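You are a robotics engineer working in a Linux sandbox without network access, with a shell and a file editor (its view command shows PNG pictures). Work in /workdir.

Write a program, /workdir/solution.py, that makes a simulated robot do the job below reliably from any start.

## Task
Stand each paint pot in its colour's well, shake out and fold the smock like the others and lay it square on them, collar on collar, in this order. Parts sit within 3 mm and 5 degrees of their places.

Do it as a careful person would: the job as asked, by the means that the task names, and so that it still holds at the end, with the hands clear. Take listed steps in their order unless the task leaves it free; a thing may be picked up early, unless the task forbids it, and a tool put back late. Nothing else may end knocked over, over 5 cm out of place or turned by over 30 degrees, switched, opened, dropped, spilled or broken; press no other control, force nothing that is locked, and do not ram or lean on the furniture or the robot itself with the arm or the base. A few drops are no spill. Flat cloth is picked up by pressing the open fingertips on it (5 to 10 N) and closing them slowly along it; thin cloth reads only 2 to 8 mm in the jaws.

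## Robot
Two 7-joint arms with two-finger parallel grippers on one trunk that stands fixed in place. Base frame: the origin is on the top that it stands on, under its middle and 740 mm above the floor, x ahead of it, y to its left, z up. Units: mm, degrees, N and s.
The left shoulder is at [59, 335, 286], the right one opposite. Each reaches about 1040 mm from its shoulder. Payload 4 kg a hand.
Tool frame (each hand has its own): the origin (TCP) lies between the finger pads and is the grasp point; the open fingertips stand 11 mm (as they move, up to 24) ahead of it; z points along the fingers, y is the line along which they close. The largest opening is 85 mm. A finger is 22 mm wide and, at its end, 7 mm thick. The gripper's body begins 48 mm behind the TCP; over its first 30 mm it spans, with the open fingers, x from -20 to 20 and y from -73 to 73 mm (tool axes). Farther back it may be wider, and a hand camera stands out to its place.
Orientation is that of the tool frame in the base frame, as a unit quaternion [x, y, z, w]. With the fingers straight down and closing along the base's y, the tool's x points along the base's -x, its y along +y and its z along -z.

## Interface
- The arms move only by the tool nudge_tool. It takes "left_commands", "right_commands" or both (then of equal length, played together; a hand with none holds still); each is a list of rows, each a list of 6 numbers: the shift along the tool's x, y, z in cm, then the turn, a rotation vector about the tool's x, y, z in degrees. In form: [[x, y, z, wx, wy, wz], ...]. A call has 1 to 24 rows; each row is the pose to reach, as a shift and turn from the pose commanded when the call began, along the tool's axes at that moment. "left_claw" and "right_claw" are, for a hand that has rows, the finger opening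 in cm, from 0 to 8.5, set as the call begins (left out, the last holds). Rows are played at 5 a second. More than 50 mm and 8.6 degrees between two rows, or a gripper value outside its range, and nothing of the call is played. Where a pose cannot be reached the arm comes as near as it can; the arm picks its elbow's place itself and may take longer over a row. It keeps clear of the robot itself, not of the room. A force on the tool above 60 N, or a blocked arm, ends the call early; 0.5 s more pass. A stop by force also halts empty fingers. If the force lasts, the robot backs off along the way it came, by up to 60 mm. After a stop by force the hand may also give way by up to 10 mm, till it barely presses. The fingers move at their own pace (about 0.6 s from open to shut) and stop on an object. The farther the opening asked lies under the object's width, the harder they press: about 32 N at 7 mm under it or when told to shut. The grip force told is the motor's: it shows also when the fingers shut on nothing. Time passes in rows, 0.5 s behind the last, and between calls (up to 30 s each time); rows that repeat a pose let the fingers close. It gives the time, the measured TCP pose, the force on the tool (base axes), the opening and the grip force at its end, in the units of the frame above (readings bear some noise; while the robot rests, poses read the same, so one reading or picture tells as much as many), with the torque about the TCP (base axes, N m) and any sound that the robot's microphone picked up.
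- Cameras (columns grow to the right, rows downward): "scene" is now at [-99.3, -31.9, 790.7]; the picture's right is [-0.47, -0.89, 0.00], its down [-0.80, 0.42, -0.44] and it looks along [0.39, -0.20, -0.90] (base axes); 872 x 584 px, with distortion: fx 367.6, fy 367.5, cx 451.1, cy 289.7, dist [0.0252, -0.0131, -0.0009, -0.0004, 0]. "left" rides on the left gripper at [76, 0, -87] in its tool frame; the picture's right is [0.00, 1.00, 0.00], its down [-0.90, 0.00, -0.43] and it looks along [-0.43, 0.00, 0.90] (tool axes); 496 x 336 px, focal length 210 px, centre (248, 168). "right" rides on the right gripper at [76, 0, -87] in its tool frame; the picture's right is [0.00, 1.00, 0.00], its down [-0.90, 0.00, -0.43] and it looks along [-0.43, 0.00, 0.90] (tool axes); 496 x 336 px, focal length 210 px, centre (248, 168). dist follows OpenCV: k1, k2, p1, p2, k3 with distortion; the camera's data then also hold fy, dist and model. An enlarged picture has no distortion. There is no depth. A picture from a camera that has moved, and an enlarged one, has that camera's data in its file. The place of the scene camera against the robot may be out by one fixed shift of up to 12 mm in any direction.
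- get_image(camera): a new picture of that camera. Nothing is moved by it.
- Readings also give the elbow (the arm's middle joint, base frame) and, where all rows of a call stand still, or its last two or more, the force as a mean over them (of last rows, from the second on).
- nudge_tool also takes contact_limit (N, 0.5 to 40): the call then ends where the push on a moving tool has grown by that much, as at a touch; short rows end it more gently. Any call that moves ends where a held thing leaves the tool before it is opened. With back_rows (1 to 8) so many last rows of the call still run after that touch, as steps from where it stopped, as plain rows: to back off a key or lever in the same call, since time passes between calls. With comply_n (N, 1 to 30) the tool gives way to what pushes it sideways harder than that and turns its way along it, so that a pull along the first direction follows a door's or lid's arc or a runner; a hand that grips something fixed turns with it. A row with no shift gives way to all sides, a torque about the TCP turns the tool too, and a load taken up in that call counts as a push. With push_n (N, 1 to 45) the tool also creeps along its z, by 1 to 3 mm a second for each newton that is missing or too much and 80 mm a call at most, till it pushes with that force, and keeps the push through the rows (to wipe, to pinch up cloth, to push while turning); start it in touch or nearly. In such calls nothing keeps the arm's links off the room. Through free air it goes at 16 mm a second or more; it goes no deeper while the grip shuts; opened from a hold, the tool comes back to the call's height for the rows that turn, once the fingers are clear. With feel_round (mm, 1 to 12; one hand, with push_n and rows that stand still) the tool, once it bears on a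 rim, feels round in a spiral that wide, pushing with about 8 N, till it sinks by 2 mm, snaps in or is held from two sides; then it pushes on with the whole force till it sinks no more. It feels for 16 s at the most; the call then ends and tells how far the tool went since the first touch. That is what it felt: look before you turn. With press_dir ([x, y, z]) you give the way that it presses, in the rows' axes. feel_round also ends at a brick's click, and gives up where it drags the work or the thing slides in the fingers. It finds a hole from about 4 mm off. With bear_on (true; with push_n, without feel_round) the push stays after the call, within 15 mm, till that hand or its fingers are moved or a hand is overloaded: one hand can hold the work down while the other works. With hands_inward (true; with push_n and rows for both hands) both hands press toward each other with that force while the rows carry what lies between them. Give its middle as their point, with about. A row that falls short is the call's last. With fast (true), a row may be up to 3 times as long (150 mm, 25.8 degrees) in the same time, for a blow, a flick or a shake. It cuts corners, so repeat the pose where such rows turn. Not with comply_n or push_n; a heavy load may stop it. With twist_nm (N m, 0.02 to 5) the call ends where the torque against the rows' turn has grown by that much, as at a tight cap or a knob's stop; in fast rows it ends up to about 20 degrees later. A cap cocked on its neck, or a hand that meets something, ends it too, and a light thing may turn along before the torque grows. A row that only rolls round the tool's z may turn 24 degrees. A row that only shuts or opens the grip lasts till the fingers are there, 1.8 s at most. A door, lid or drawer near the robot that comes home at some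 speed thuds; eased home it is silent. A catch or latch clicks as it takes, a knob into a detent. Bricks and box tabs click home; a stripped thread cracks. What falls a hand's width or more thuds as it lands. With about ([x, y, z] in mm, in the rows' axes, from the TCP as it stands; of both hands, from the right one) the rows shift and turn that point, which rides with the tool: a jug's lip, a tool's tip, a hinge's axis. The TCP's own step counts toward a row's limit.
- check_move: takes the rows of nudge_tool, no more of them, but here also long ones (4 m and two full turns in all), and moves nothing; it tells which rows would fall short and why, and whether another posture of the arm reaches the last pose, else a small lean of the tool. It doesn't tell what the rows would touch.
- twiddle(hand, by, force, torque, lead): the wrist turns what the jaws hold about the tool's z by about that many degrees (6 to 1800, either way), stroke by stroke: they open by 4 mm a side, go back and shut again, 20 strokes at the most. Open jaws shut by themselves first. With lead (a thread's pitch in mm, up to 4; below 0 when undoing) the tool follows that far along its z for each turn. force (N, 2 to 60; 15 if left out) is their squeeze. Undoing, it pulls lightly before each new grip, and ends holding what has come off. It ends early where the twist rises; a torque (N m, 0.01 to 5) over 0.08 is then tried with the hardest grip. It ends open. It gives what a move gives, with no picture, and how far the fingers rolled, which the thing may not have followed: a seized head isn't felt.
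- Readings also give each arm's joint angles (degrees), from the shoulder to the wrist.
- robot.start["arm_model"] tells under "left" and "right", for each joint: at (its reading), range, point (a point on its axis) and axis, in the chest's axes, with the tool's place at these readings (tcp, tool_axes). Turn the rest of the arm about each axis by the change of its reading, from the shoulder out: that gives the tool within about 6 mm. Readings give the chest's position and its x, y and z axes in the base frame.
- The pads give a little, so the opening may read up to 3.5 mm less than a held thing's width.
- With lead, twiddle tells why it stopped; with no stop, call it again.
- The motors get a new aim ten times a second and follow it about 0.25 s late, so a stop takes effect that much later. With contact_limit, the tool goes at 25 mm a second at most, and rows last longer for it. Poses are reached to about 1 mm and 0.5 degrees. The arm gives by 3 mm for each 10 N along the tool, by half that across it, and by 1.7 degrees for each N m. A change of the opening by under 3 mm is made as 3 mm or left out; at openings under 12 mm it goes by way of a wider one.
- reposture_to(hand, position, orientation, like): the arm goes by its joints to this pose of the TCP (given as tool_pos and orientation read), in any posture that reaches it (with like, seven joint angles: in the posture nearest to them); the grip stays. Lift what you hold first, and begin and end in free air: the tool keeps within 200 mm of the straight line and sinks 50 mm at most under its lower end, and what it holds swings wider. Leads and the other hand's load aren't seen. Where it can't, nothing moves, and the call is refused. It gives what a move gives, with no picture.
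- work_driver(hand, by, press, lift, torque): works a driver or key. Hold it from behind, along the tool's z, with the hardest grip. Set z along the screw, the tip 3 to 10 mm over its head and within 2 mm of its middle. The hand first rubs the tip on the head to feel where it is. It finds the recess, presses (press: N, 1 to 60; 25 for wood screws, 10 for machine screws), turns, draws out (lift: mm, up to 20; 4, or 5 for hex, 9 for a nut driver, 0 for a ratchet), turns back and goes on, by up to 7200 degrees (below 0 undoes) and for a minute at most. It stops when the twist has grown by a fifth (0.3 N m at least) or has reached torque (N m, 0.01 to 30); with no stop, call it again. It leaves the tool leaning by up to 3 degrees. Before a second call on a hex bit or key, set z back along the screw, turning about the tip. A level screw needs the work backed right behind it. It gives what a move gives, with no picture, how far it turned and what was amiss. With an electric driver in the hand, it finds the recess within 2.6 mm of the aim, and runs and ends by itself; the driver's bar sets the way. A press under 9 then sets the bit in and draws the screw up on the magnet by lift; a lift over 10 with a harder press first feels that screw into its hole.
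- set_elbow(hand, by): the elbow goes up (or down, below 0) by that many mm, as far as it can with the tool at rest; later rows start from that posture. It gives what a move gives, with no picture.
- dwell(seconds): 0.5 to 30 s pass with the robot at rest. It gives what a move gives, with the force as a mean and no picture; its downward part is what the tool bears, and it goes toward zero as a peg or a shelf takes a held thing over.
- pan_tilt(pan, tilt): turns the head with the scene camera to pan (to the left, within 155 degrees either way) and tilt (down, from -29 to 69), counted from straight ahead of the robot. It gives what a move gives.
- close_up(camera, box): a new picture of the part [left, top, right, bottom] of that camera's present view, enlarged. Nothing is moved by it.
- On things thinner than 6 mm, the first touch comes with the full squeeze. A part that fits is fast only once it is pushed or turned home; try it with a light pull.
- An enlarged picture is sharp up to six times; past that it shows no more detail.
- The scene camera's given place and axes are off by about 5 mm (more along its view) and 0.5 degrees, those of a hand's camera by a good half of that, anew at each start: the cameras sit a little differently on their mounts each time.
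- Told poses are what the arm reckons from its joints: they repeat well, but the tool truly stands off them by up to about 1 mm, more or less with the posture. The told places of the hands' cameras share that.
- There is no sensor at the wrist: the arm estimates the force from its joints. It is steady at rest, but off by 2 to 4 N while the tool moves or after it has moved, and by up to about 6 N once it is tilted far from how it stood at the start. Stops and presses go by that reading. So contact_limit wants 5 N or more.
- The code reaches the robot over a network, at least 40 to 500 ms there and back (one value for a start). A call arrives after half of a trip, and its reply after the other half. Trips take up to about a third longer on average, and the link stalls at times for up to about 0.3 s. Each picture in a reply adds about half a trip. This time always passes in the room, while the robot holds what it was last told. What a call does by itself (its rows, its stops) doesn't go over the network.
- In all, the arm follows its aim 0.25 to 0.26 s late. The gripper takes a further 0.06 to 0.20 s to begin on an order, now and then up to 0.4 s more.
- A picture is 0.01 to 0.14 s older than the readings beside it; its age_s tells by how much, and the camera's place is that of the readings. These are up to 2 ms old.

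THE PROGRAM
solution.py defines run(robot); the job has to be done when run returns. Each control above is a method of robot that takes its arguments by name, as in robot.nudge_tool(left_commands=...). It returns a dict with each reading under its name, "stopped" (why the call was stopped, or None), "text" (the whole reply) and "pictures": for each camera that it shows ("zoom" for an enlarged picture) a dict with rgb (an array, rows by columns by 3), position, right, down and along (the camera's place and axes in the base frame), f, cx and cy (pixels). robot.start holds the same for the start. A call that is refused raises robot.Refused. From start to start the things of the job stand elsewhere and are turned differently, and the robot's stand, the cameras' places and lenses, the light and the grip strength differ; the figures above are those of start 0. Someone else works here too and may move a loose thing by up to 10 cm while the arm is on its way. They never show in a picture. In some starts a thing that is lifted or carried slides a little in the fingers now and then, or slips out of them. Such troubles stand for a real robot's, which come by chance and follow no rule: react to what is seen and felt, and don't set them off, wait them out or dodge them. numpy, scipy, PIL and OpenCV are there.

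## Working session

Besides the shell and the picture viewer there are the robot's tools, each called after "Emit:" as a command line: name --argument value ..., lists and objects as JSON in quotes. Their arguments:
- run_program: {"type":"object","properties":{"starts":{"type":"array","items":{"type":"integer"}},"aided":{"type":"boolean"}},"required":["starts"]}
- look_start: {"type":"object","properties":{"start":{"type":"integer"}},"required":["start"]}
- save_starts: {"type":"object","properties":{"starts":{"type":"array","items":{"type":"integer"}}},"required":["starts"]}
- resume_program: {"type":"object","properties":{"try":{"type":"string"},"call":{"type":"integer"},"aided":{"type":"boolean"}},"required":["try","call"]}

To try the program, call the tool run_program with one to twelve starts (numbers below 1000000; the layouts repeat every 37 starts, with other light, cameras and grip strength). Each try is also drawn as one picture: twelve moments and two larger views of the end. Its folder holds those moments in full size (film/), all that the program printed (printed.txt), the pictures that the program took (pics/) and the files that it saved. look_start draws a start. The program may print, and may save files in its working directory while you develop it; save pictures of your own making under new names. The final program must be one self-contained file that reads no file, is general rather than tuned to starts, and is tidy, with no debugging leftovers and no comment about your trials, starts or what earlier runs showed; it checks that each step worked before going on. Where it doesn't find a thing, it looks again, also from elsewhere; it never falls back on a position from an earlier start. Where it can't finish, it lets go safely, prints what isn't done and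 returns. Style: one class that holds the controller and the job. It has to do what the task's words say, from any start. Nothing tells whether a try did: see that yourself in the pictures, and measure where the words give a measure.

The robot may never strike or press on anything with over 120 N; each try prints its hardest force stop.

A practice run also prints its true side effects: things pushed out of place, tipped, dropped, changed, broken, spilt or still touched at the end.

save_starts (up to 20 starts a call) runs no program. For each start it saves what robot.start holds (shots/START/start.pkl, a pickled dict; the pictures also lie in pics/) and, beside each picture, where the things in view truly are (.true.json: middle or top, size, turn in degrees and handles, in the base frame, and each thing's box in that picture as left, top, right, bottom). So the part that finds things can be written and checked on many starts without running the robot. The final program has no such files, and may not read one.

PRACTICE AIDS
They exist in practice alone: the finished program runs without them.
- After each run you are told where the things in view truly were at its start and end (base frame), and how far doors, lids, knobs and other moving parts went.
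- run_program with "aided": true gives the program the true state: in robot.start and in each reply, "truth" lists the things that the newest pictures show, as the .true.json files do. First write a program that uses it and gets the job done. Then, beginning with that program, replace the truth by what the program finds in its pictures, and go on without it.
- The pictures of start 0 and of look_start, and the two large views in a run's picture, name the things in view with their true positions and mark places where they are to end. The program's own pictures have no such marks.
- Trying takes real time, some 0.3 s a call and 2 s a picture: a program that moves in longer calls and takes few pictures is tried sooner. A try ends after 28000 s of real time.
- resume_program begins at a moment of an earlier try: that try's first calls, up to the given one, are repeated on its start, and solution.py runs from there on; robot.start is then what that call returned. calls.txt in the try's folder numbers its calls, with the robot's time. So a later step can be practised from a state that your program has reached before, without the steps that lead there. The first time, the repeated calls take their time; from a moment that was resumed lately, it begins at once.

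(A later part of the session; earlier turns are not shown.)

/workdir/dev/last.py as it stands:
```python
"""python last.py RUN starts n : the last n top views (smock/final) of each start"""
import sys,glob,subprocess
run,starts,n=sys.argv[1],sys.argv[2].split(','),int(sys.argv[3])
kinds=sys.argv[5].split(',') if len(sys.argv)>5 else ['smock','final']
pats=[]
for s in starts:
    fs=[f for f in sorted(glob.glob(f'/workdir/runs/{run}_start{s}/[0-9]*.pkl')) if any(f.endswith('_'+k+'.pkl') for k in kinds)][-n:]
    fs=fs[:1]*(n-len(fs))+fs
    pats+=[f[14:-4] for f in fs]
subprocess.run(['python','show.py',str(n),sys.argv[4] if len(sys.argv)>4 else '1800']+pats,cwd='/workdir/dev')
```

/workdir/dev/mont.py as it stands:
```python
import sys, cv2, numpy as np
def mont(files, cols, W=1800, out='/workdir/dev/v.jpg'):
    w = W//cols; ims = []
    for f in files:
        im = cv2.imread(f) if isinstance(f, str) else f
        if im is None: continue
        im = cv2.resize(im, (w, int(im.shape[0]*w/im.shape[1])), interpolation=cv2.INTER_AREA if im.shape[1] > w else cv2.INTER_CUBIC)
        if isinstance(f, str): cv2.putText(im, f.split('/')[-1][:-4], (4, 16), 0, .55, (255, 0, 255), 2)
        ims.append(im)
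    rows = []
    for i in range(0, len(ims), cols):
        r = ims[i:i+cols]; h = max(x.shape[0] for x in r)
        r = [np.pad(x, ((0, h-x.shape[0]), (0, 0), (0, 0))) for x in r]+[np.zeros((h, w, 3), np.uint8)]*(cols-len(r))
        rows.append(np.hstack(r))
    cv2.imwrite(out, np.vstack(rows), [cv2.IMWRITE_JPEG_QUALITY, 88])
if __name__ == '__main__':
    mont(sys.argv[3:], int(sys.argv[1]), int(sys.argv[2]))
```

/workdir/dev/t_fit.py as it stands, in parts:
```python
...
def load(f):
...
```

Emit:
resume_program --try "031_start1" --call 202 --aided true

```text
start 1: the program ran to its end; ended at 520 s after 75 calls; force stops 0; side effects: none; picture: runs/039_start1/film.png
truly, at the start (base frame, mm): paint pot middle [446.0, 179.0, 23.0], turned -34.0 degrees; paint pot middle [496.0, -13.0, 32.0], turned -17.0 degrees; paint pot middle [415.0, -53.0, 32.0], turned 100.0 degrees; paint pot middle [506.0, 94.0, 32.0], turned -109.0 degrees; paint pot middle [385.0, 17.0, 32.0], turned -74.0 degrees; yellow painting smock middle [110.0, -748.0, 32.0], its own corners (two of the hem, then the upper outer ends) [[105.0, -827.0, 1.0], [105.0, -754.0, 1.0], [214.0, -711.0, 1.0], [27.0, -793.0, 1.0]], the middle of its top edge [142.0, -668.0, 5.0], 21% lying open; folded smock middle [384.0, -702.0, 40.0], turned 95.0 degrees; pots board middle [370.0, 15.0, 5.0], turned 90.0 degrees; folded smock middle [371.0, -709.0, 19.0], turned 92.0 degrees; beech pot holder middle [288.0, 15.0, 18.0], turned 90.0 degrees; smock board middle [379.0, -707.0, 5.0], turned 93.0 degrees
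truly, at the end (base frame, mm): paint pot middle [258.0, -44.0, 40.0], turned -34.0 degrees; paint pot middle [259.0, 15.0, 40.0], turned 13.0 degrees; paint pot middle [258.0, 73.0, 40.0], turned 100.0 degrees; paint pot middle [318.0, -43.0, 40.0], turned -109.0 degrees; paint pot middle [318.0, 73.0, 40.0], turned -59.0 degrees; yellow painting smock middle [423.0, -698.0, 58.0], its own corners (two of the hem, then the upper outer ends) [[366.0, -806.0, 61.0], [372.0, -629.0, 60.0], [356.0, -625.0, 52.0], [359.0, -691.0, 59.0]], the middle of its top edge [289.0, -698.0, 52.0], 33% lying open; folded smock middle [380.0, -698.0, 40.0], turned 93.0 degrees; folded smock middle [369.0, -703.0, 19.0], turned 90.0 degrees; smock board middle [374.0, -703.0, 5.0], turned 91.0 degrees
side True
hem True
stack True
```

```bash
cd /workdir; cut -c1-420 runs/039_start1/log.txt | sed -n '/NOTE strip/,$p'; cd dev; python show.py 4 1800 '039_start1/2[3-9]*'
```

```text
NOTE strip [ 462.4 -122.9  270. ] [184.4 426. ] [ 457.7 -112.5]
NOTE pinch {'left': array([ 538.9, -118.9,   14. ,  360. ,    0. ,   -0. ]), 'right': array([ 385.9, -121.9,   14. ,  165. ,    7.7,   -2.1])}
[222] nudge_tool  real=3.5/91 t=396.7  left_claw=3.0 right_claw=3.0
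      L n=24 [ 540.5 -117.9  128.1    0.1   -0.6   -0.1] w=29.6 F=[1.2, 0.4, 0.6] q=[50, 57, 23, 45, -20, 81, -34]
      R n=24 [ 384.6 -121.6  130.   164.9    7.9   -1.2] w=30.4 F=[-0.8, 0.1, 0.4] q=[14, 21, -30, 117, 25, 42, 104]
[223] nudge_tool  real=2.4/93 t=398.1  left_claw=3.0 right_claw=3.0
      L n=3 [ 538.8 -119.2   14.7    0.2   -0.1   -0.5] w=29.6 F=[2.4, 0.3, 0.3] q=[51, 63, 22, 54, -22, 66, -32]
      R n=3 [ 387.  -121.9   15.1  164.9    8.1   -2.2] w=30.4 F=[0.0, 1.1, -0.3] q=[27, 35, -16, 123, 43, 24, 86]
[224] nudge_tool  real=4.5/98 t=399.4  push_n=7
      L n=3 [ 538.7 -119.4    6.8    0.1    0.2   -0.2] w=29.6 F=[2.3, 1.1, 1.2] q=[52, 63, 22, 54, -22, 65, -32]
      R n=3 [ 387.9 -122.5    6.1  165.     8.2   -2.2] w=30.4 F=[-0.2, 0.0, 0.8] q=[28, 36, -14, 123, 44, 22, 85]
[225] nudge_tool  real=5.3/103 t=400.8  push_n=7
      L n=3 [ 539.5 -120.9    3.7    0.1    0.2   -0.5] w=29.9 F=[0.1, 0.1, 6.0] q=[52, 64, 22, 54, -22, 65, -32]
      R n=3 [ 389.  -122.8    4.2  164.9    8.1   -2.3] w=30.7 F=[-0.8, -0.1, 5.6] q=[28, 37, -14, 123, 44, 22, 85]
[226] nudge_tool  real=7.4/110 t=402.5  left_claw=0.0 right_claw=0.0 push_n=7
      L n=2 [ 539.4 -122.2    4.8    0.     0.5   -1. ] w=2.1 F=[1.4, -1.8, 6.2] q=[52, 63, 22, 55, -22, 64, -32]
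      R n=2 [ 389.  -123.8    4.8  164.9    8.1   -2.5] w=2.1 F=[-0.3, -1.6, 6.9] q=[28, 37, -14, 123, 44, 22, 85]
[227] nudge_tool  real=16.1/127 t=406.4  
      L n=16 [536.3 316.6  34.5  -0.1  -1.7   0.2] w=2.1 F=[1.1, -0.5, 0.1] q=[14, 42, 20, 98, -18, 45, 14]
      R n=16 [384.3 312.9  33.2 165.    3.9   3.9] w=2.1 F=[-1.2, 0.9, 0.0] q=[57, 69, -27, 38, 29, 72, 91]
[228] get_image scene real=2.0/129
[229] nudge_tool  real=25.4/154 t=412.5  
      L n=24 [537.  -61.3  25.9   2.2   5.3  25.1] w=2.1 F=[0.9, 0.3, 2.1] q=[58, 72, 28, 38, -5, 87, -46]
      R n=24 [386.7 -58.4  25.9 165.8   1.7  36.8] w=2.1 F=[-0.9, 1.1, -0.2] q=[-20, 53, -47, 129, 33, -1, 124]
[230] get_image scene real=2.5/157
[231] nudge_tool  real=6.4/163 t=414.3  left_claw=3.0 right_claw=3.0
      L n=2 [537.  -60.9  26.    2.2   5.3  25.1] w=29.9 F=[1.1, -0.1, 1.9] q=[58, 72, 28, 39, -5, 87, -46]
      R n=2 [387.2 -58.3  26.4 166.    1.8  36.8] w=29.6 F=[-0.3, 2.3, 0.8] q=[-20, 53, -47, 129, 33, 0, 124]
[232] nudge_tool  real=6.0/169 t=416.3  
      L n=6 [ 537.  -101.   135.8    3.8    9.5   18.5] w=29.9 F=[0.6, -0.9, 0.1] q=[59, 62, 28, 36, -5, 91, -47]
      R n=6 [ 386.9 -100.2  136.   166.3    3.3   37.3] w=29.9 F=[0.2, 0.6, -1.7] q=[-43, 45, -72, 128, 25, 20, 128]
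[233] nudge_tool  real=0.5/170 t=417.1  
      R n=1 [387.1 -99.6 135.9 166.3   3.3  37.4] w=29.9 F=[0.0, 0.8, -1.4] q=[-43, 46, -72, 128, 25, 20, 128]
[234] nudge_tool  real=1.8/171 t=420.5  left_claw=8.5
      L n=13 [474.5 379.9 329.5   7.1   0.1  -0.3] w=85.3 F=[1.4, -0.2, -0.5] q=[20, 16, 37, 82, -10, 85, 10]
[235] set_elbow  real=1.3/173 t=423.1  hand=right by=250
      R n=0 [386.8 -99.2 136.  166.3   3.3  37.4] w=29.9 F=[-0.5, 0.6, -0.7] q=[-36, 35, -57, 128, -20, 20, 172]
[236] nudge_tool  real=3.1/176 t=428.6  right_claw=8.5
      R n=24 [429.7  -3.6 432.4   6.7   4.9   1.9] w=85.3 F=[-0.3, 0.8, -1.0] q=[30, 25, -25, 50, 13, 103, -43]
[237] nudge_tool  real=0.6/176 t=429.5  right_claw=8.5
      R n=1 [432.    2.5 443.1   0.1   5.3  -0.1] w=85.3 F=[-0.9, 1.0, -0.3] q=[34, 27, -23, 43, 15, 108, -49]
[238] get_image right real=0.7/177
NOTE paint 118
TRUTH pack [{'name': 'yellow painting smock', 'centre': [461.0, 21.0, 21.0], 'corners': [[544.0, -91.0, 7.0], [554.0, 118.0, 14.0], [369.0, 117.0, 34.0], [369.0, -79.0, 16.0]], 'top_z': 48.0, 'own_corners': [[426.0, -66.0, 38.0], [505.0, -70.0, 27.0], [521.0, -37.0, 17.0], [482.0, -1.0, 16.0]], 'lies_open': 0.28, 'neck': [459.0, -101.0, 7.0]}]
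NOTE pack [458.2 126.2 272.1] [181.3 233.4]
[239] nudge_tool  real=3.1/180 t=435.1  right_claw=8.5
      R n=23 [ 391.1 -847.3  120.9  -88.1   -0.7    7.9] w=85.3 F=[-1.2, 1.2, 0.9] q=[-53, 56, 18, 47, -18, 86, -21]
[240] nudge_tool  real=1.8/182 t=437.2  
      R n=7 [ 393.6 -845.6   -9.7  -88.2    0.     8.1] w=85.3 F=[-0.6, 1.0, 0.5] q=[-53, 64, 16, 55, -20, 70, -19]
[241] nudge_tool  real=5.0/187 t=442.9  
      R n=24 [ 366.7 -474.3   -8.9  -89.8    0.1    7.8] w=85.3 F=[-1.2, 0.1, 0.4] q=[-25, 38, 10, 124, -30, 26, -29]
[242] nudge_tool  real=2.2/189 t=445.1  
      R n=7 [ 359.  -363.2   -8.8  -89.8   -0.3    7.9] w=85.3 F=[-1.1, -1.3, 0.6] q=[-11, 35, 6, 132, -37, 18, -39]
[243] nudge_tool  real=1.2/190 t=446.9  
      R n=6 [ 359.6 -393.2  170.1  -90.5    0.6    8.4] w=85.3 F=[-1.3, 0.2, -0.1] q=[-2, 10, 22, 120, -14, 54, -58]
[244] nudge_tool  real=1.3/192 t=449.2  right_claw=8.5
      R n=8 [ 362.1 -215.7  443.3  -90.3   -0.3   -5.4] w=85.3 F=[-1.1, 1.0, 0.6] q=[25, 4, 0, 73, 5, 105, -114]
[245] get_image right real=0.6/192
NOTE repile (361.7017517089844, -240.99261474609375) (182.99998474121094, 215.99998474121094) 90.0 [ 360.3 -241.5  179.8]
TRUTH fetched [{'name': 'yellow painting smock', 'centre': [461.0, 21.0, 21.0], 'corners': [[544.0, -91.0, 7.0], [554.0, 118.0, 14.0], [369.0, 117.0, 34.0], [369.0, -79.0, 16.0]], 'top_z': 48.0, 'own_corners': [[426.0, -66.0, 38.0], [505.0, -70.0, 27.0], [521.0, -37.0, 17.0], [482.0, -1.0, 16.0]], 'lies_open': 0.28, 'neck': [459.0, -101.0, 7.0]}, {'name': 'folded smock', 'centre': [356.0, -240.0, 40.0], 'size': [189.
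[246] nudge_tool  real=0.8/193 t=450.5  
      R n=1 [ 362.  -215.3  443.   -90.2   -0.6   -5.1] w=85.3 F=[-1.3, 0.9, 0.4] q=[25, 4, 0, 73, 5, 105, -114]
[247] nudge_tool  real=1.9/195 t=453.8  right_claw=8.5
      R n=13 [436.4  16.6 442.3   0.    4.9  -0.1] w=85.3 F=[-0.1, 1.4, -0.6] q=[38, 29, -17, 39, 13, 109, -48]
[248] get_image right real=0.6/196
NOTE paint 126
TRUTH pack [{'name': 'yellow painting smock', 'centre': [461.0, 21.0, 21.0], 'corners': [[544.0, -91.0, 7.0], [554.0, 118.0, 14.0], [369.0, 117.0, 34.0], [369.0, -79.0, 16.0]], 'top_z': 48.0, 'own_corners': [[426.0, -66.0, 38.0], [505.0, -70.0, 27.0], [521.0, -37.0, 17.0], [482.0, -1.0, 16.0]], 'lies_open': 0.28, 'neck': [459.0, -101.0, 7.0]}]
NOTE pack [459.2 127.5 271.1] [182.7 232.3]
NOTE pinch {'left': array([530.6, 116.2,  24. , 361.1, -16. ,  -0.3]), 'right': array([380.6, 116. ,  24. , 361.1,   8. ,   0.2])}
[249] nudge_tool  real=4.8/200 t=457.7  left_claw=4.5 right_claw=4.5
      L n=12 [530.5 116.3  23.9   1.2 -15.8  -0.2] w=45.2 F=[2.9, 0.7, 0.8] q=[29, 56, 16, 71, -19, 71, -10]
      R n=12 [382.1 117.1  24.5   0.9   8.1   0.2] w=45.2 F=[-0.3, 1.5, 0.2] q=[51, 47, -12, 89, 24, 43, -75]
[250] nudge_tool  real=7.5/208 t=459.0  push_n=7
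      L n=3 [528.4 116.   17.6   1.2 -15.7  -0.2] w=45.2 F=[1.7, 0.1, 1.0] q=[29, 56, 16, 72, -20, 70, -10]
      R n=3 [383.4 116.9  16.8   0.9   8.3   0.1] w=45.5 F=[-0.9, 0.9, 2.9] q=[51, 48, -12, 89, 24, 42, -75]
[251] nudge_tool  real=8.2/216 t=460.3  push_n=7
      L n=3 [527.3 116.6  13.6   1.2 -15.7  -0.2] w=45.2 F=[2.1, -0.6, 3.3] q=[29, 56, 16, 72, -20, 70, -9]
      R n=3 [383.6 117.3  15.    0.9   8.3   0.1] w=45.5 F=[-1.6, 0.8, 4.2] q=[51, 48, -12, 89, 24, 42, -76]
[252] nudge_tool  real=7.0/223 t=461.6  push_n=7
      L n=3 [527.4 116.   12.2   1.3 -15.6  -0.4] w=45.5 F=[3.9, -0.1, 5.3] q=[29, 56, 16, 72, -20, 69, -9]
      R n=3 [383.9 117.6  14.6   0.9   8.3   0.1] w=46.0 F=[-2.7, 0.4, 5.7] q=[51, 48, -12, 89, 24, 42, -75]
[253] nudge_tool  real=12.2/235 t=463.3  left_claw=0.0 right_claw=0.0 push_n=7
      L n=2 [527.9 115.6  14.9   0.8 -16.1  -0.6] w=5.2 F=[3.4, -1.3, 6.4] q=[28, 56, 16, 72, -20, 70, -9]
      R n=2 [384.9 117.3  16.8   0.6   8.5   0.2] w=5.2 F=[-0.6, -1.2, 7.0] q=[51, 48, -11, 89, 24, 42, -76]
[254] nudge_tool  real=24.4/260 t=466.9  
      L n=13 [533.4 -11.8 295.9   1.   -8.   -3.6] w=4.7 F=[0.2, 0.6, 0.4] q=[36, 46, 16, 37, -19, 104, -29]
      R n=13 [390.  -14.4 295.7   0.7  13.3   1.3] w=4.7 F=[0.0, 1.1, -0.5] q=[39, 14, -15, 91, 14, 68, -57]
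[255] get_image scene real=2.2/262
[256] nudge_tool  real=24.6/287 t=471.8  
      L n=18 [ 206.6 -169.   304.4   59.5    3.3   -5. ] w=4.7 F=[0.6, -0.9, -1.3] q=[94, 26, 32, 72, -13, 80, -123]
      R n=18 [ 208.  -313.2  304.3   60.   -13.1    3.3] w=4.4 F=[-1.9, 3.4, -0.2] q=[24, -13, 19, 115, 0, 90, 54]
[257] get_image scene real=2.1/289
[258] nudge_tool  real=14.5/304 t=475.1  
      L n=11 [ 344.8 -167.5  200.3   60.     2.7   -6. ] w=4.7 F=[0.3, -0.7, 0.5] q=[76, 36, 30, 75, -20, 67, -105]
      R n=11 [ 346.  -313.6  201.    59.4   -2.6    7.1] w=4.4 F=[-2.0, 2.7, -0.2] q=[20, 5, 27, 119, -10, 60, 72]
[259] get_image scene real=2.2/306
[260] nudge_tool  real=22.0/328 t=478.6  
      L n=11 [ 469.9 -169.2   72.5   60.8   32.6   -4.2] w=4.4 F=[-1.5, -1.6, -0.4] q=[88, 53, 43, 89, -12, 28, -116]
      R n=11 [ 469.9 -314.1   72.1   57.8   23.3    5.6] w=4.4 F=[-2.1, 2.0, -0.3] q=[-26, 27, -29, 135, -66, -7, 128]
[261] get_image scene real=2.6/331
[262] nudge_tool  real=9.9/341 t=480.5  left_claw=3.0 right_claw=3.0
      L n=2 [ 470.5 -169.2   71.8   60.8   33.1   -4.4] w=30.4 F=[0.0, 0.9, 0.1] q=[89, 53, 43, 90, -12, 27, -116]
      R n=2 [ 470.4 -314.6   72.2   57.8   23.4    5.7] w=30.4 F=[-1.2, 0.2, -0.5] q=[-26, 27, -29, 135, -66, -7, 128]
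[263] nudge_tool  real=10.5/351 t=482.8  
      L n=6 [ 510.  -169.2  181.9   60.8   33.1   -4.4] w=30.4 F=[-0.9, -0.3, -1.5] q=[84, 45, 45, 80, -9, 41, -111]
      R n=6 [ 509.3 -314.9  182.3   57.8   23.4    5.7] w=30.4 F=[0.3, 0.5, -0.6] q=[23, 12, 31, 121, -31, 28, 89]
[264] set_elbow  real=1.1/352 t=484.8  hand=left by=250
      L n=0 [ 510.2 -168.8  181.8   60.8   33.    -4.3] w=30.4 F=[0.0, 0.9, -1.7] q=[72, 40, 20, 79, 19, 42, -131]
[265] nudge_tool  real=2.0/354 t=488.2  left_claw=8.5
      L n=13 [476.4 380.  330.8   6.9   0.   -0.2] w=84.8 F=[0.5, 0.1, 0.4] q=[0, 15, 9, 81, -2, 85, 3]
[266] nudge_tool  real=2.9/357 t=493.4  right_claw=8.5
      R n=21 [ 362.1 -206.8  333.   -90.2    0.2   -5. ] w=85.3 F=[-0.2, 1.8, -0.2] q=[57, 3, 32, 95, 3, 85, -115]
[267] get_image right real=0.7/358
TRUTH final [{'name': 'yellow painting smock', 'centre': [400.0, -241.0, 58.0], 'corners': [[492.0, -338.0, 38.0], [495.0, -148.0, 34.0], [273.0, -149.0, 60.0], [291.0, -347.0, 63.0]], 'top_z': 84.0, 'own_corners': [[340.0, -347.0, 61.0], [350.0, -170.0, 60.0], [334.0, -166.0, 52.0], [335.0, -232.0, 59.0]], 'lies_open': 0.33, 'neck': [266.0, -238.0, 52.0]}, {'name': 'folded smock', 'centre': [356.0, -240.0, 40.0], 's
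[268] nudge_tool  real=0.6/358 t=494.5  
      R n=1 [ 361.9 -206.6  333.1  -90.2    0.2   -5. ] w=85.3 F=[-0.2, 1.7, -0.3] q=[57, 3, 32, 95, 3, 85, -115]
[269] nudge_tool  real=3.0/361 t=500.1  right_claw=8.5
      R n=24 [362.5 -98.3 169.9  89.9  -0.2  -8.1] w=85.3 F=[-0.3, 1.8, -1.2] q=[44, 21, 3, 103, 6, 61, 45]
[270] nudge_tool  real=0.6/362 t=501.2  right_claw=8.5
      R n=2 [362.1 -98.6 120.   89.8  -0.2  -7.8] w=85.3 F=[0.0, 1.1, 0.8] q=[45, 25, 4, 108, 5, 52, 45]
[271] nudge_tool  real=1.4/363 t=503.3  
      R n=7 [362.6 -99.1  -9.5  89.6   0.1  -8.1] w=85.3 F=[-0.4, 0.4, 0.3] q=[46, 41, 4, 114, 6, 31, 42]
[272] nudge_tool  real=20.0/383 t=508.8  
      R n=24 [ 379.9 -471.8   -9.4   91.3    0.3   -7.7] w=85.3 F=[-1.2, 1.9, 0.2] q=[-16, 36, 2, 128, 26, 14, 84]
[273] nudge_tool  real=8.9/392 t=510.9  
      R n=7 [ 384.  -583.6   -8.9   91.4    0.1   -8.1] w=85.3 F=[-1.1, 2.2, 0.0] q=[-36, 39, -4, 119, 28, 20, 97]
[274] nudge_tool  real=3.0/395 t=513.0  
      R n=6 [ 384.2 -552.7  170.7   92.     0.2   -8.2] w=85.3 F=[-0.7, 0.5, -0.4] q=[-41, 17, -15, 110, 15, 50, 109]
[275] nudge_tool  real=3.0/398 t=518.6  right_claw=8.5
      R n=24 [ 388.3 -666.   327.1  -82.7    0.2   -5. ] w=85.3 F=[-1.8, 1.5, -0.1] q=[-31, 19, 18, 76, -3, 82, -34]
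[276] nudge_tool  real=0.5/399 t=519.5  right_claw=8.5
      R n=1 [ 388.2 -669.2  332.1  -90.    -0.2   -5.2] w=85.3 F=[-0.9, 1.2, 0.0] q=[-30, 19, 20, 75, -3, 83, -41]
[277] get_image right real=0.7/400
TRUTH final [{'name': 'yellow painting smock', 'centre': [423.0, -698.0, 58.0], 'corners': [[517.0, -794.0, 38.0], [516.0, -604.0, 34.0], [294.0, -609.0, 60.0], [317.0, -807.0, 63.0]], 'top_z': 84.0, 'own_corners': [[366.0, -806.0, 61.0], [372.0, -629.0, 60.0], [356.0, -625.0, 52.0], [359.0, -691.0, 59.0]], 'lies_open': 0.33, 'neck': [289.0, -698.0, 52.0]}, {'name': 'folded smock', 'centre': [380.0, -698.0, 40.0], 's
```

View /workdir/dev/v.jpg

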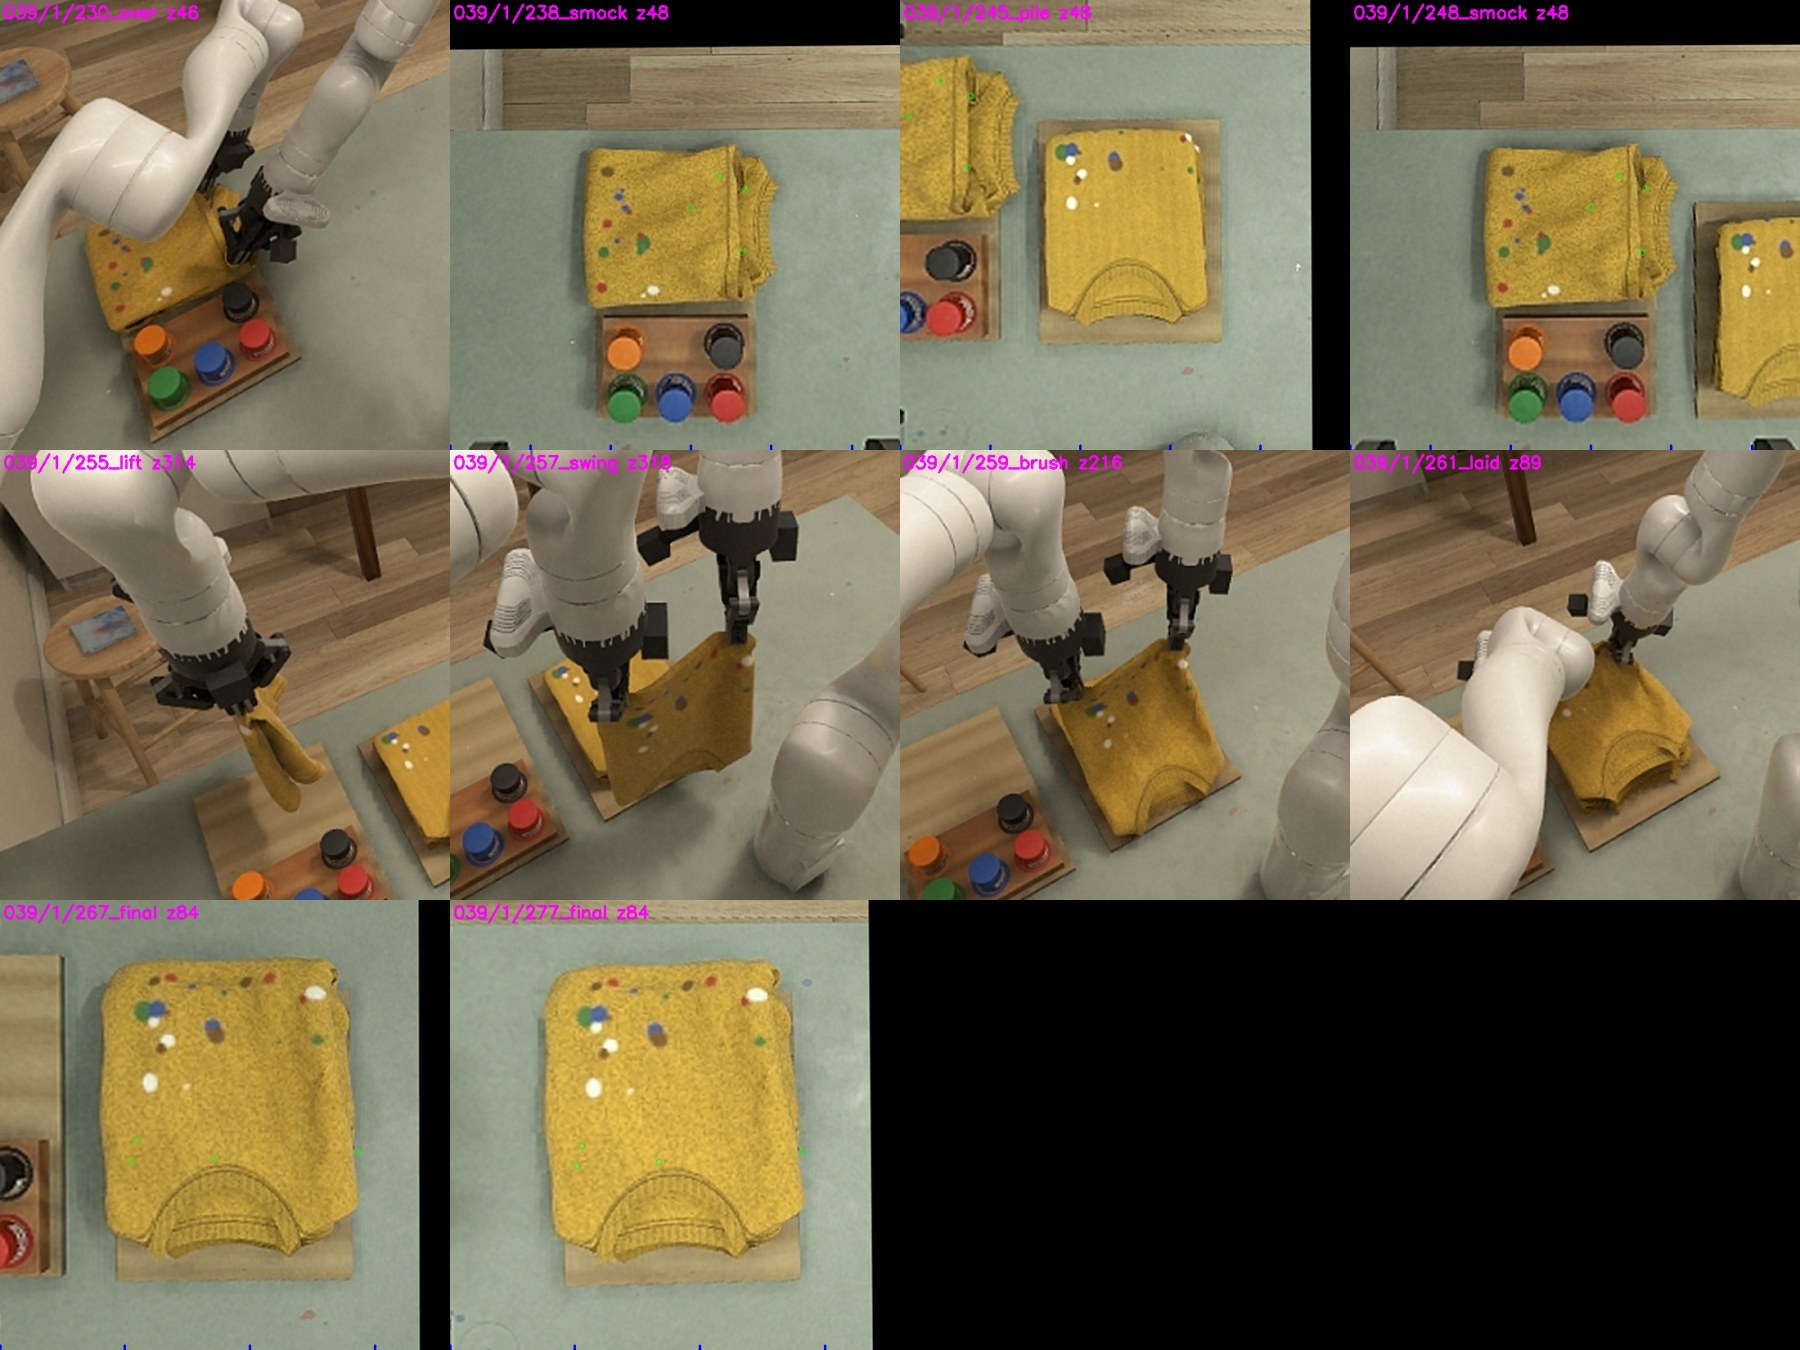

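```bash
cd /workdir/dev; cat > tr.py <<'EOF'
import sys,glob,pickle
for pat in sys.argv[1:]:
  for f in sorted(glob.glob('/workdir/runs/'+pat+'.pkl')):
    if 'memo' in f: continue
    p=pickle.load(open(f,'rb'))
    for t in p['truth'] or []:
        if 'own_corners' in t: print(f[14:-4],'top',t['top_z'],'own',[[int(v) for v in c] for c in t['own_corners']],'neck',t['neck'],'box',[[int(v) for v in c] for c in t['corners']])
EOF
python tr.py '039_start1/*'; python - <<'EOF'
import pickle,cv2,numpy as np,glob
from mont import mont
ims=[]
for n,c in (('255_lift',None),('257_swing',None),('259_brush',None)):
    p=pickle.load(open(f'/workdir/runs/039_start1/{n}.pkl','rb')); ims.append(p['rgb'][...,::-1].copy())
print(glob.glob('/workdir/runs/039_start1/film/*'))
EOF
```

```text
039_start1/205_smock top 30.0 own [[262, -115, 11], [462, -119, 9], [545, -443, 7], [347, -439, 12]] neck [306.0, -539.0, 2.0] box [[545, -443, 7], [462, -119, 9], [217, -112, 13], [250, -550, 3]]
039_start1/211_pull top 44.0 own [[419, -121, 8], [592, -125, 41], [677, -454, 35], [504, -443, 13]] neck [463.0, -545.0, 2.0] box [[686, -447, 30], [591, -117, 27], [369, -118, 13], [407, -556, 3]]
039_start1/213_over top 43.0 own [[419, -121, 8], [510, -132, 28], [501, -470, 32], [500, -440, 6]] neck [463.0, -545.0, 2.0] box [[548, -534, 6], [548, -116, 12], [369, -118, 13], [407, -556, 3]]
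039_start1/221_smock top 35.0 own [[419, -121, 8], [506, -121, 19], [513, -477, 16], [484, -445, 7]] neck [463.0, -545.0, 2.0] box [[548, -534, 7], [551, -116, 12], [369, -118, 13], [407, -556, 3]]
039_start1/228_pull top 52.0 own [[419, 323, 39], [505, 327, 41], [512, -30, 23], [481, 1, 16]] neck [460.0, -100.0, 8.0] box [[544, -89, 13], [551, 315, 29], [366, 320, 45], [404, -112, 16]]
039_start1/230_over top 46.0 own [[425, -67, 44], [508, -64, 35], [520, -37, 15], [482, -1, 17]] neck [460.0, -101.0, 8.0] box [[544, -90, 9], [554, 116, 14], [370, 115, 39], [375, -84, 10]]
039_start1/238_smock top 48.0 own [[426, -66, 38], [505, -70, 27], [521, -37, 17], [482, -1, 16]] neck [459.0, -101.0, 7.0] box [[544, -91, 7], [554, 118, 14], [369, 117, 34], [369, -79, 16]]
039_start1/245_pile top 48.0 own [[426, -66, 38], [505, -70, 27], [521, -37, 17], [482, -1, 16]] neck [459.0, -101.0, 7.0] box [[544, -91, 7], [554, 118, 14], [369, 117, 34], [369, -79, 16]]
039_start1/248_smock top 48.0 own [[426, -66, 38], [505, -70, 27], [521, -37, 17], [482, -1, 16]] neck [459.0, -101.0, 7.0] box [[544, -91, 7], [554, 118, 14], [369, 117, 34], [369, -79, 16]]
039_start1/255_lift top 314.0 own [[406, -30, 119], [533, -30, 122], [530, -17, 127], [489, -7, 149]] neck [463.0, -3.0, 65.0] box [[545, -74, 143], [545, 11, 87], [374, 0, 149], [379, -69, 137]]
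039_start1/257_swing top 318.0 own [[207, -321, 122], [233, -170, 130], [218, -169, 134], [205, -233, 143]] neck [193.0, -237.0, 74.0] box [[275, -186, 154], [196, -150, 83], [166, -333, 100], [237, -338, 139]]
039_start1/259_brush top 216.0 own [[280, -316, 52], [312, -172, 55], [299, -172, 52], [282, -231, 66]] neck [227.0, -232.0, 15.0] box [[354, -336, 170], [368, -159, 163], [223, -147, 31], [235, -333, 35]]
039_start1/261_laid top 89.0 own [[340, -348, 59], [346, -173, 61], [329, -169, 54], [333, -235, 59]] neck [260.0, -243.0, 52.0] box [[481, -339, 58], [487, -153, 59], [265, -155, 59], [291, -351, 57]]
039_start1/267_final top 84.0 own [[340, -347, 61], [350, -170, 60], [334, -166, 52], [335, -232, 59]] neck [266.0, -238.0, 52.0] box [[492, -338, 38], [495, -148, 34], [273, -149, 60], [291, -347, 63]]
039_start1/277_final top 84.0 own [[366, -806, 61], [372, -629, 60], [356, -625, 52], [359, -691, 59]] neck [289.0, -698.0, 52.0] box [[517, -794, 38], [516, -604, 34], [294, -609, 60], [317, -807, 63]]
['/workdir/runs/039_start1/film/09_475s.png', '/workdir/runs/039_start1/film/03_397s.png', '/workdir/runs/039_start1/film/01_369s.png', '/workdir/runs/039_start1/film/08_472s.png', '/workdir/runs/039_start1/film/07_467s.png', '/workdir/runs/039_start1/film/00_348s.png', '/workdir/runs/039_start1/film/10_509s.png', '/workdir/runs/039_start1/film/04_407s.png', '/workdir/runs/039_start1/film/11_520s.png', '/workdir/runs/039_start1/film/02_375s.png', '/workdir/runs/039_start1/film/05_413s.png', '/workdir/runs/039_start1/film/06_459s.png']
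```

View /workdir/runs/039_start1/film.png

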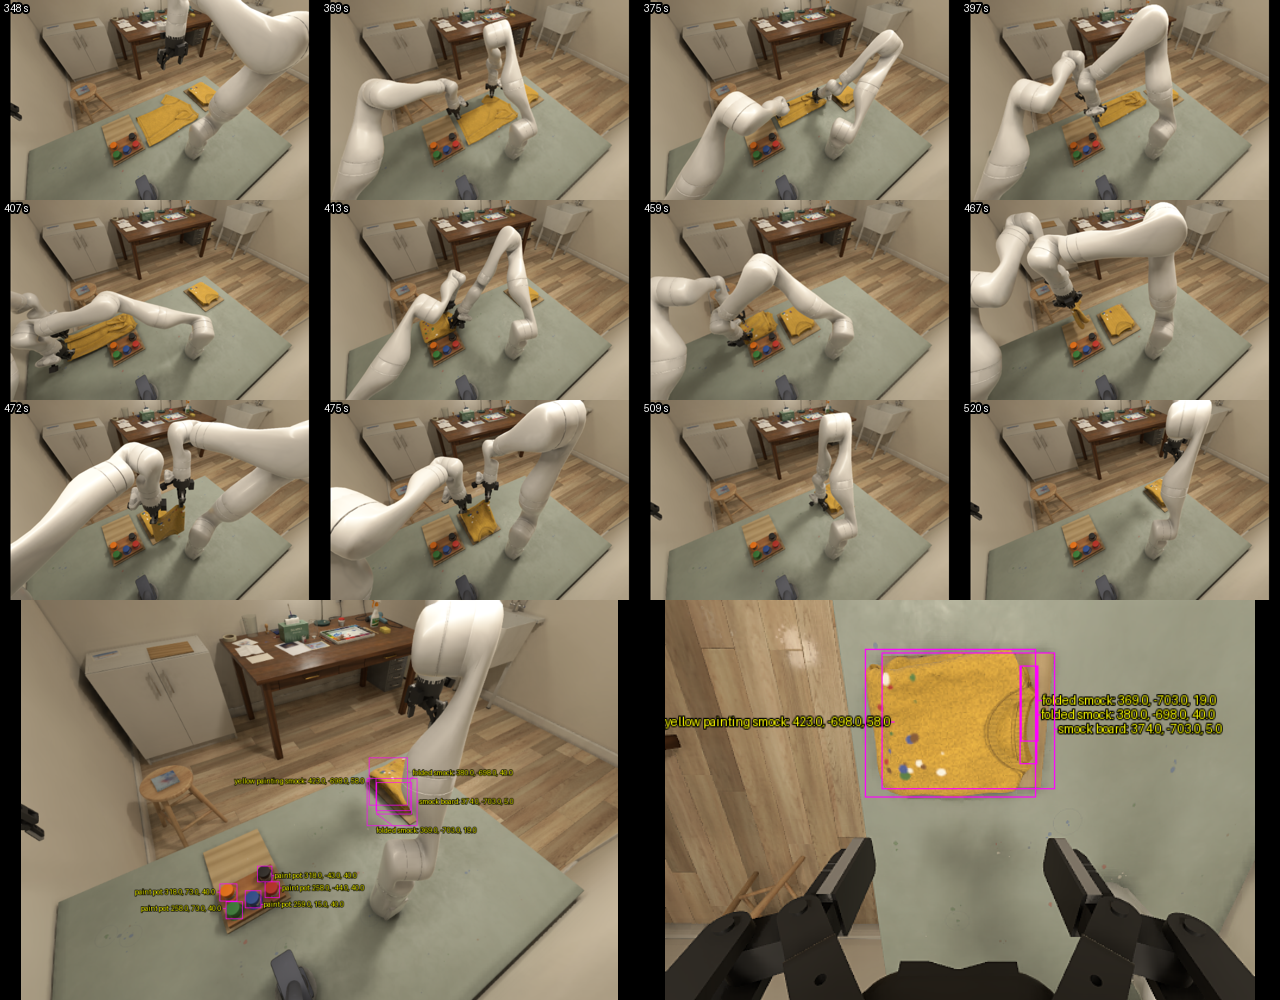

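```bash
cd /workdir; for s in 1 6 9 20 22 34; do echo == $s; grep "NOTE fit\|NOTE span\|NOTE strip\|NOTE paint" runs/031_start$s/log.txt | cut -c1-150; tail -3 runs/031_start$s/log.txt | grep real | cut -c1-80; done; cd dev; python last.py 031 1,6,9,20,22,34 7 1900 smock
```

```text
== 1
NOTE paint 138
NOTE fit [  144.3 -1075.8    80.2] [-218.2 -195.3] 11.49222187470984 True 290.79
NOTE span 460.0182002019791
NOTE paint 51
NOTE fit [  71.9 -216.9  318. ] [-175.3 -177.5] 5.910590591493051 True 803.25
NOTE span 357.70697185457675
NOTE paint 143
NOTE fit [ 290.4 -118.3  271.5] [-207.8 -178.5] 4.4393350883993685 True 1051.83
NOTE span 357.6165448257495
NOTE paint 0
NOTE fit [ 302.1 -119.9  270. ] [-208.5 -178.1] 3.3545667869902305 False 1087.74
NOTE paint 6
NOTE strip [ 313.4 -117.6  270.9] [187.6 429.9]
NOTE paint 139
[243] get_image right real=0.8/1282
== 6
NOTE paint 120
NOTE fit [ 816.7 -866.7  115.5] [-241.  -157.4] 12.07201414112361 True 294.12
NOTE span 463.17926206062384
NOTE paint 242
NOTE fit [ 224.3 -222.1    1.5] [ -59.  -132.1] 4.396837081235421 True 989.28
NOTE span 359.1773631133234
NOTE paint 0
NOTE fit [328.3 -22.4 313.5] [ -93.7 -132. ] 5.225446753382519 False 1067.94
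NOTE span 359.20609412936113
NOTE paint 175
NOTE fit [312.8   4.7 311.2] [-122.8 -135.1] 3.7360964783287787 True 1098.36
NOTE span 358.42948483714616
NOTE paint 0
NOTE fit [307.2 -23.9 315.8] [-103.7 -133. ] 4.430811868964854 False 1053.36
NOTE paint 0
NOTE strip [314.2  -6.8 313.2] [189.3 424.2]
NOTE paint 32
[280] get_image right real=0.8/1657
== 9
NOTE paint 113
NOTE fit [ 130.2 -833.    85.5] [  75.9 -171.7] 11.503865711794163 True 304.38
NOTE span 407.80185973131444
NOTE paint 56
NOTE fit [134.4  23.8 307.5] [-208.4 -180.6] 5.579562046289555 True 854.46
NOTE span 356.49314112256195
NOTE paint 134
NOTE fit [269.7  77.7 274.5] [-208.3 -177.4] 6.648295048781828 True 965.52
NOTE span 304.51642937937095
NOTE paint 0
NOTE fit [291.2 102.5 274.5] [-216.2 -178. ] 4.3181948653398186 False 1085.67
NOTE paint 0
NOTE strip [313.2 106.8 270. ] [184.4 423. ]
[226] nudge_tool  real=3.9/1172 t=458.6  right_claw=0.0 push_n=7
== 20
NOTE paint 128
NOTE fit [ -31.9 -945.4   77.2] [ -70.7 -198.9] 11.86070347806549 True 294.66
NOTE span 456.11533066177213
NOTE paint 31
NOTE fit [ 15.8 -48.1 312. ] [-132.  -184.3] 4.282296132212692 False 843.3
NOTE span 357.7311031439381
NOTE paint 129
NOTE fit [195.5  27.9 276.8] [-142.2 -177.8] 7.425823258420158 True 970.11
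NOTE span 324.05414033779454
NOTE paint 0
NOTE fit [230.   42.6 271.5] [-146.6 -178.4] 2.7870327289674113 False 1085.76
NOTE paint 0
NOTE strip [248.8  45.9 270. ] [187.5 429. ]
NOTE paint 58
[268] get_image right real=0.7/1315
== 22
NOTE paint 122
NOTE fit [-322.2 -985.3   37.5] [-584.9 -232.5] 11.729628775994472 True 296.1
NOTE span 429.4674317401585
NOTE paint 52
NOTE fit [  33.7 -328.   318. ] [-154.2 -182.1] 5.14349947121742 True 847.53
NOTE span 357.60352010247567
NOTE paint 141
NOTE fit [ 218.1 -213.9  273.8] [-142.8 -179.2] 4.2197056990849875 True 1061.91
NOTE span 357.376095950668
NOTE paint 0
NOTE fit [ 229.4 -208.   276.8] [-132.5 -176.7] 3.8458738972407507 False 1122.75
NOTE paint 0
NOTE strip [ 245.6 -202.8  272. ] [182.1 432.4]
NOTE paint 71
[285] get_image right real=0.6/1311
== 34
NOTE paint 105
NOTE fit [  170.4 -1209.4    90. ] [ -46.8 -182.6] 11.467697832759747 True 288.54
NOTE span 478.28996483446906
NOTE paint 248
NOTE fit [  95.5 -321.3  317.2] [-193.7 -179.3] 4.062361731074494 True 933.03
NOTE span 357.2545716780539
NOTE paint 0
NOTE fit [ 267.6 -232.1  276.8] [-192.4 -176.2] 5.399012659182658 False 1012.41
NOTE span 358.39132377653715
NOTE paint 139
NOTE fit [ 306.7 -223.   269.2] [-211.5 -178.5] 3.1843954667873424 True 1087.83
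NOTE span 354.09968854716425
NOTE paint 0
NOTE fit [ 313.6 -232.8  268.5] [-206.9 -178. ] 3.9195719871047108 False 1091.16
NOTE paint 0
NOTE strip [ 301.9 -233.9  272.4] [180.9 419.9]
NOTE paint 19
[255] get_image right real=0.8/1461
```

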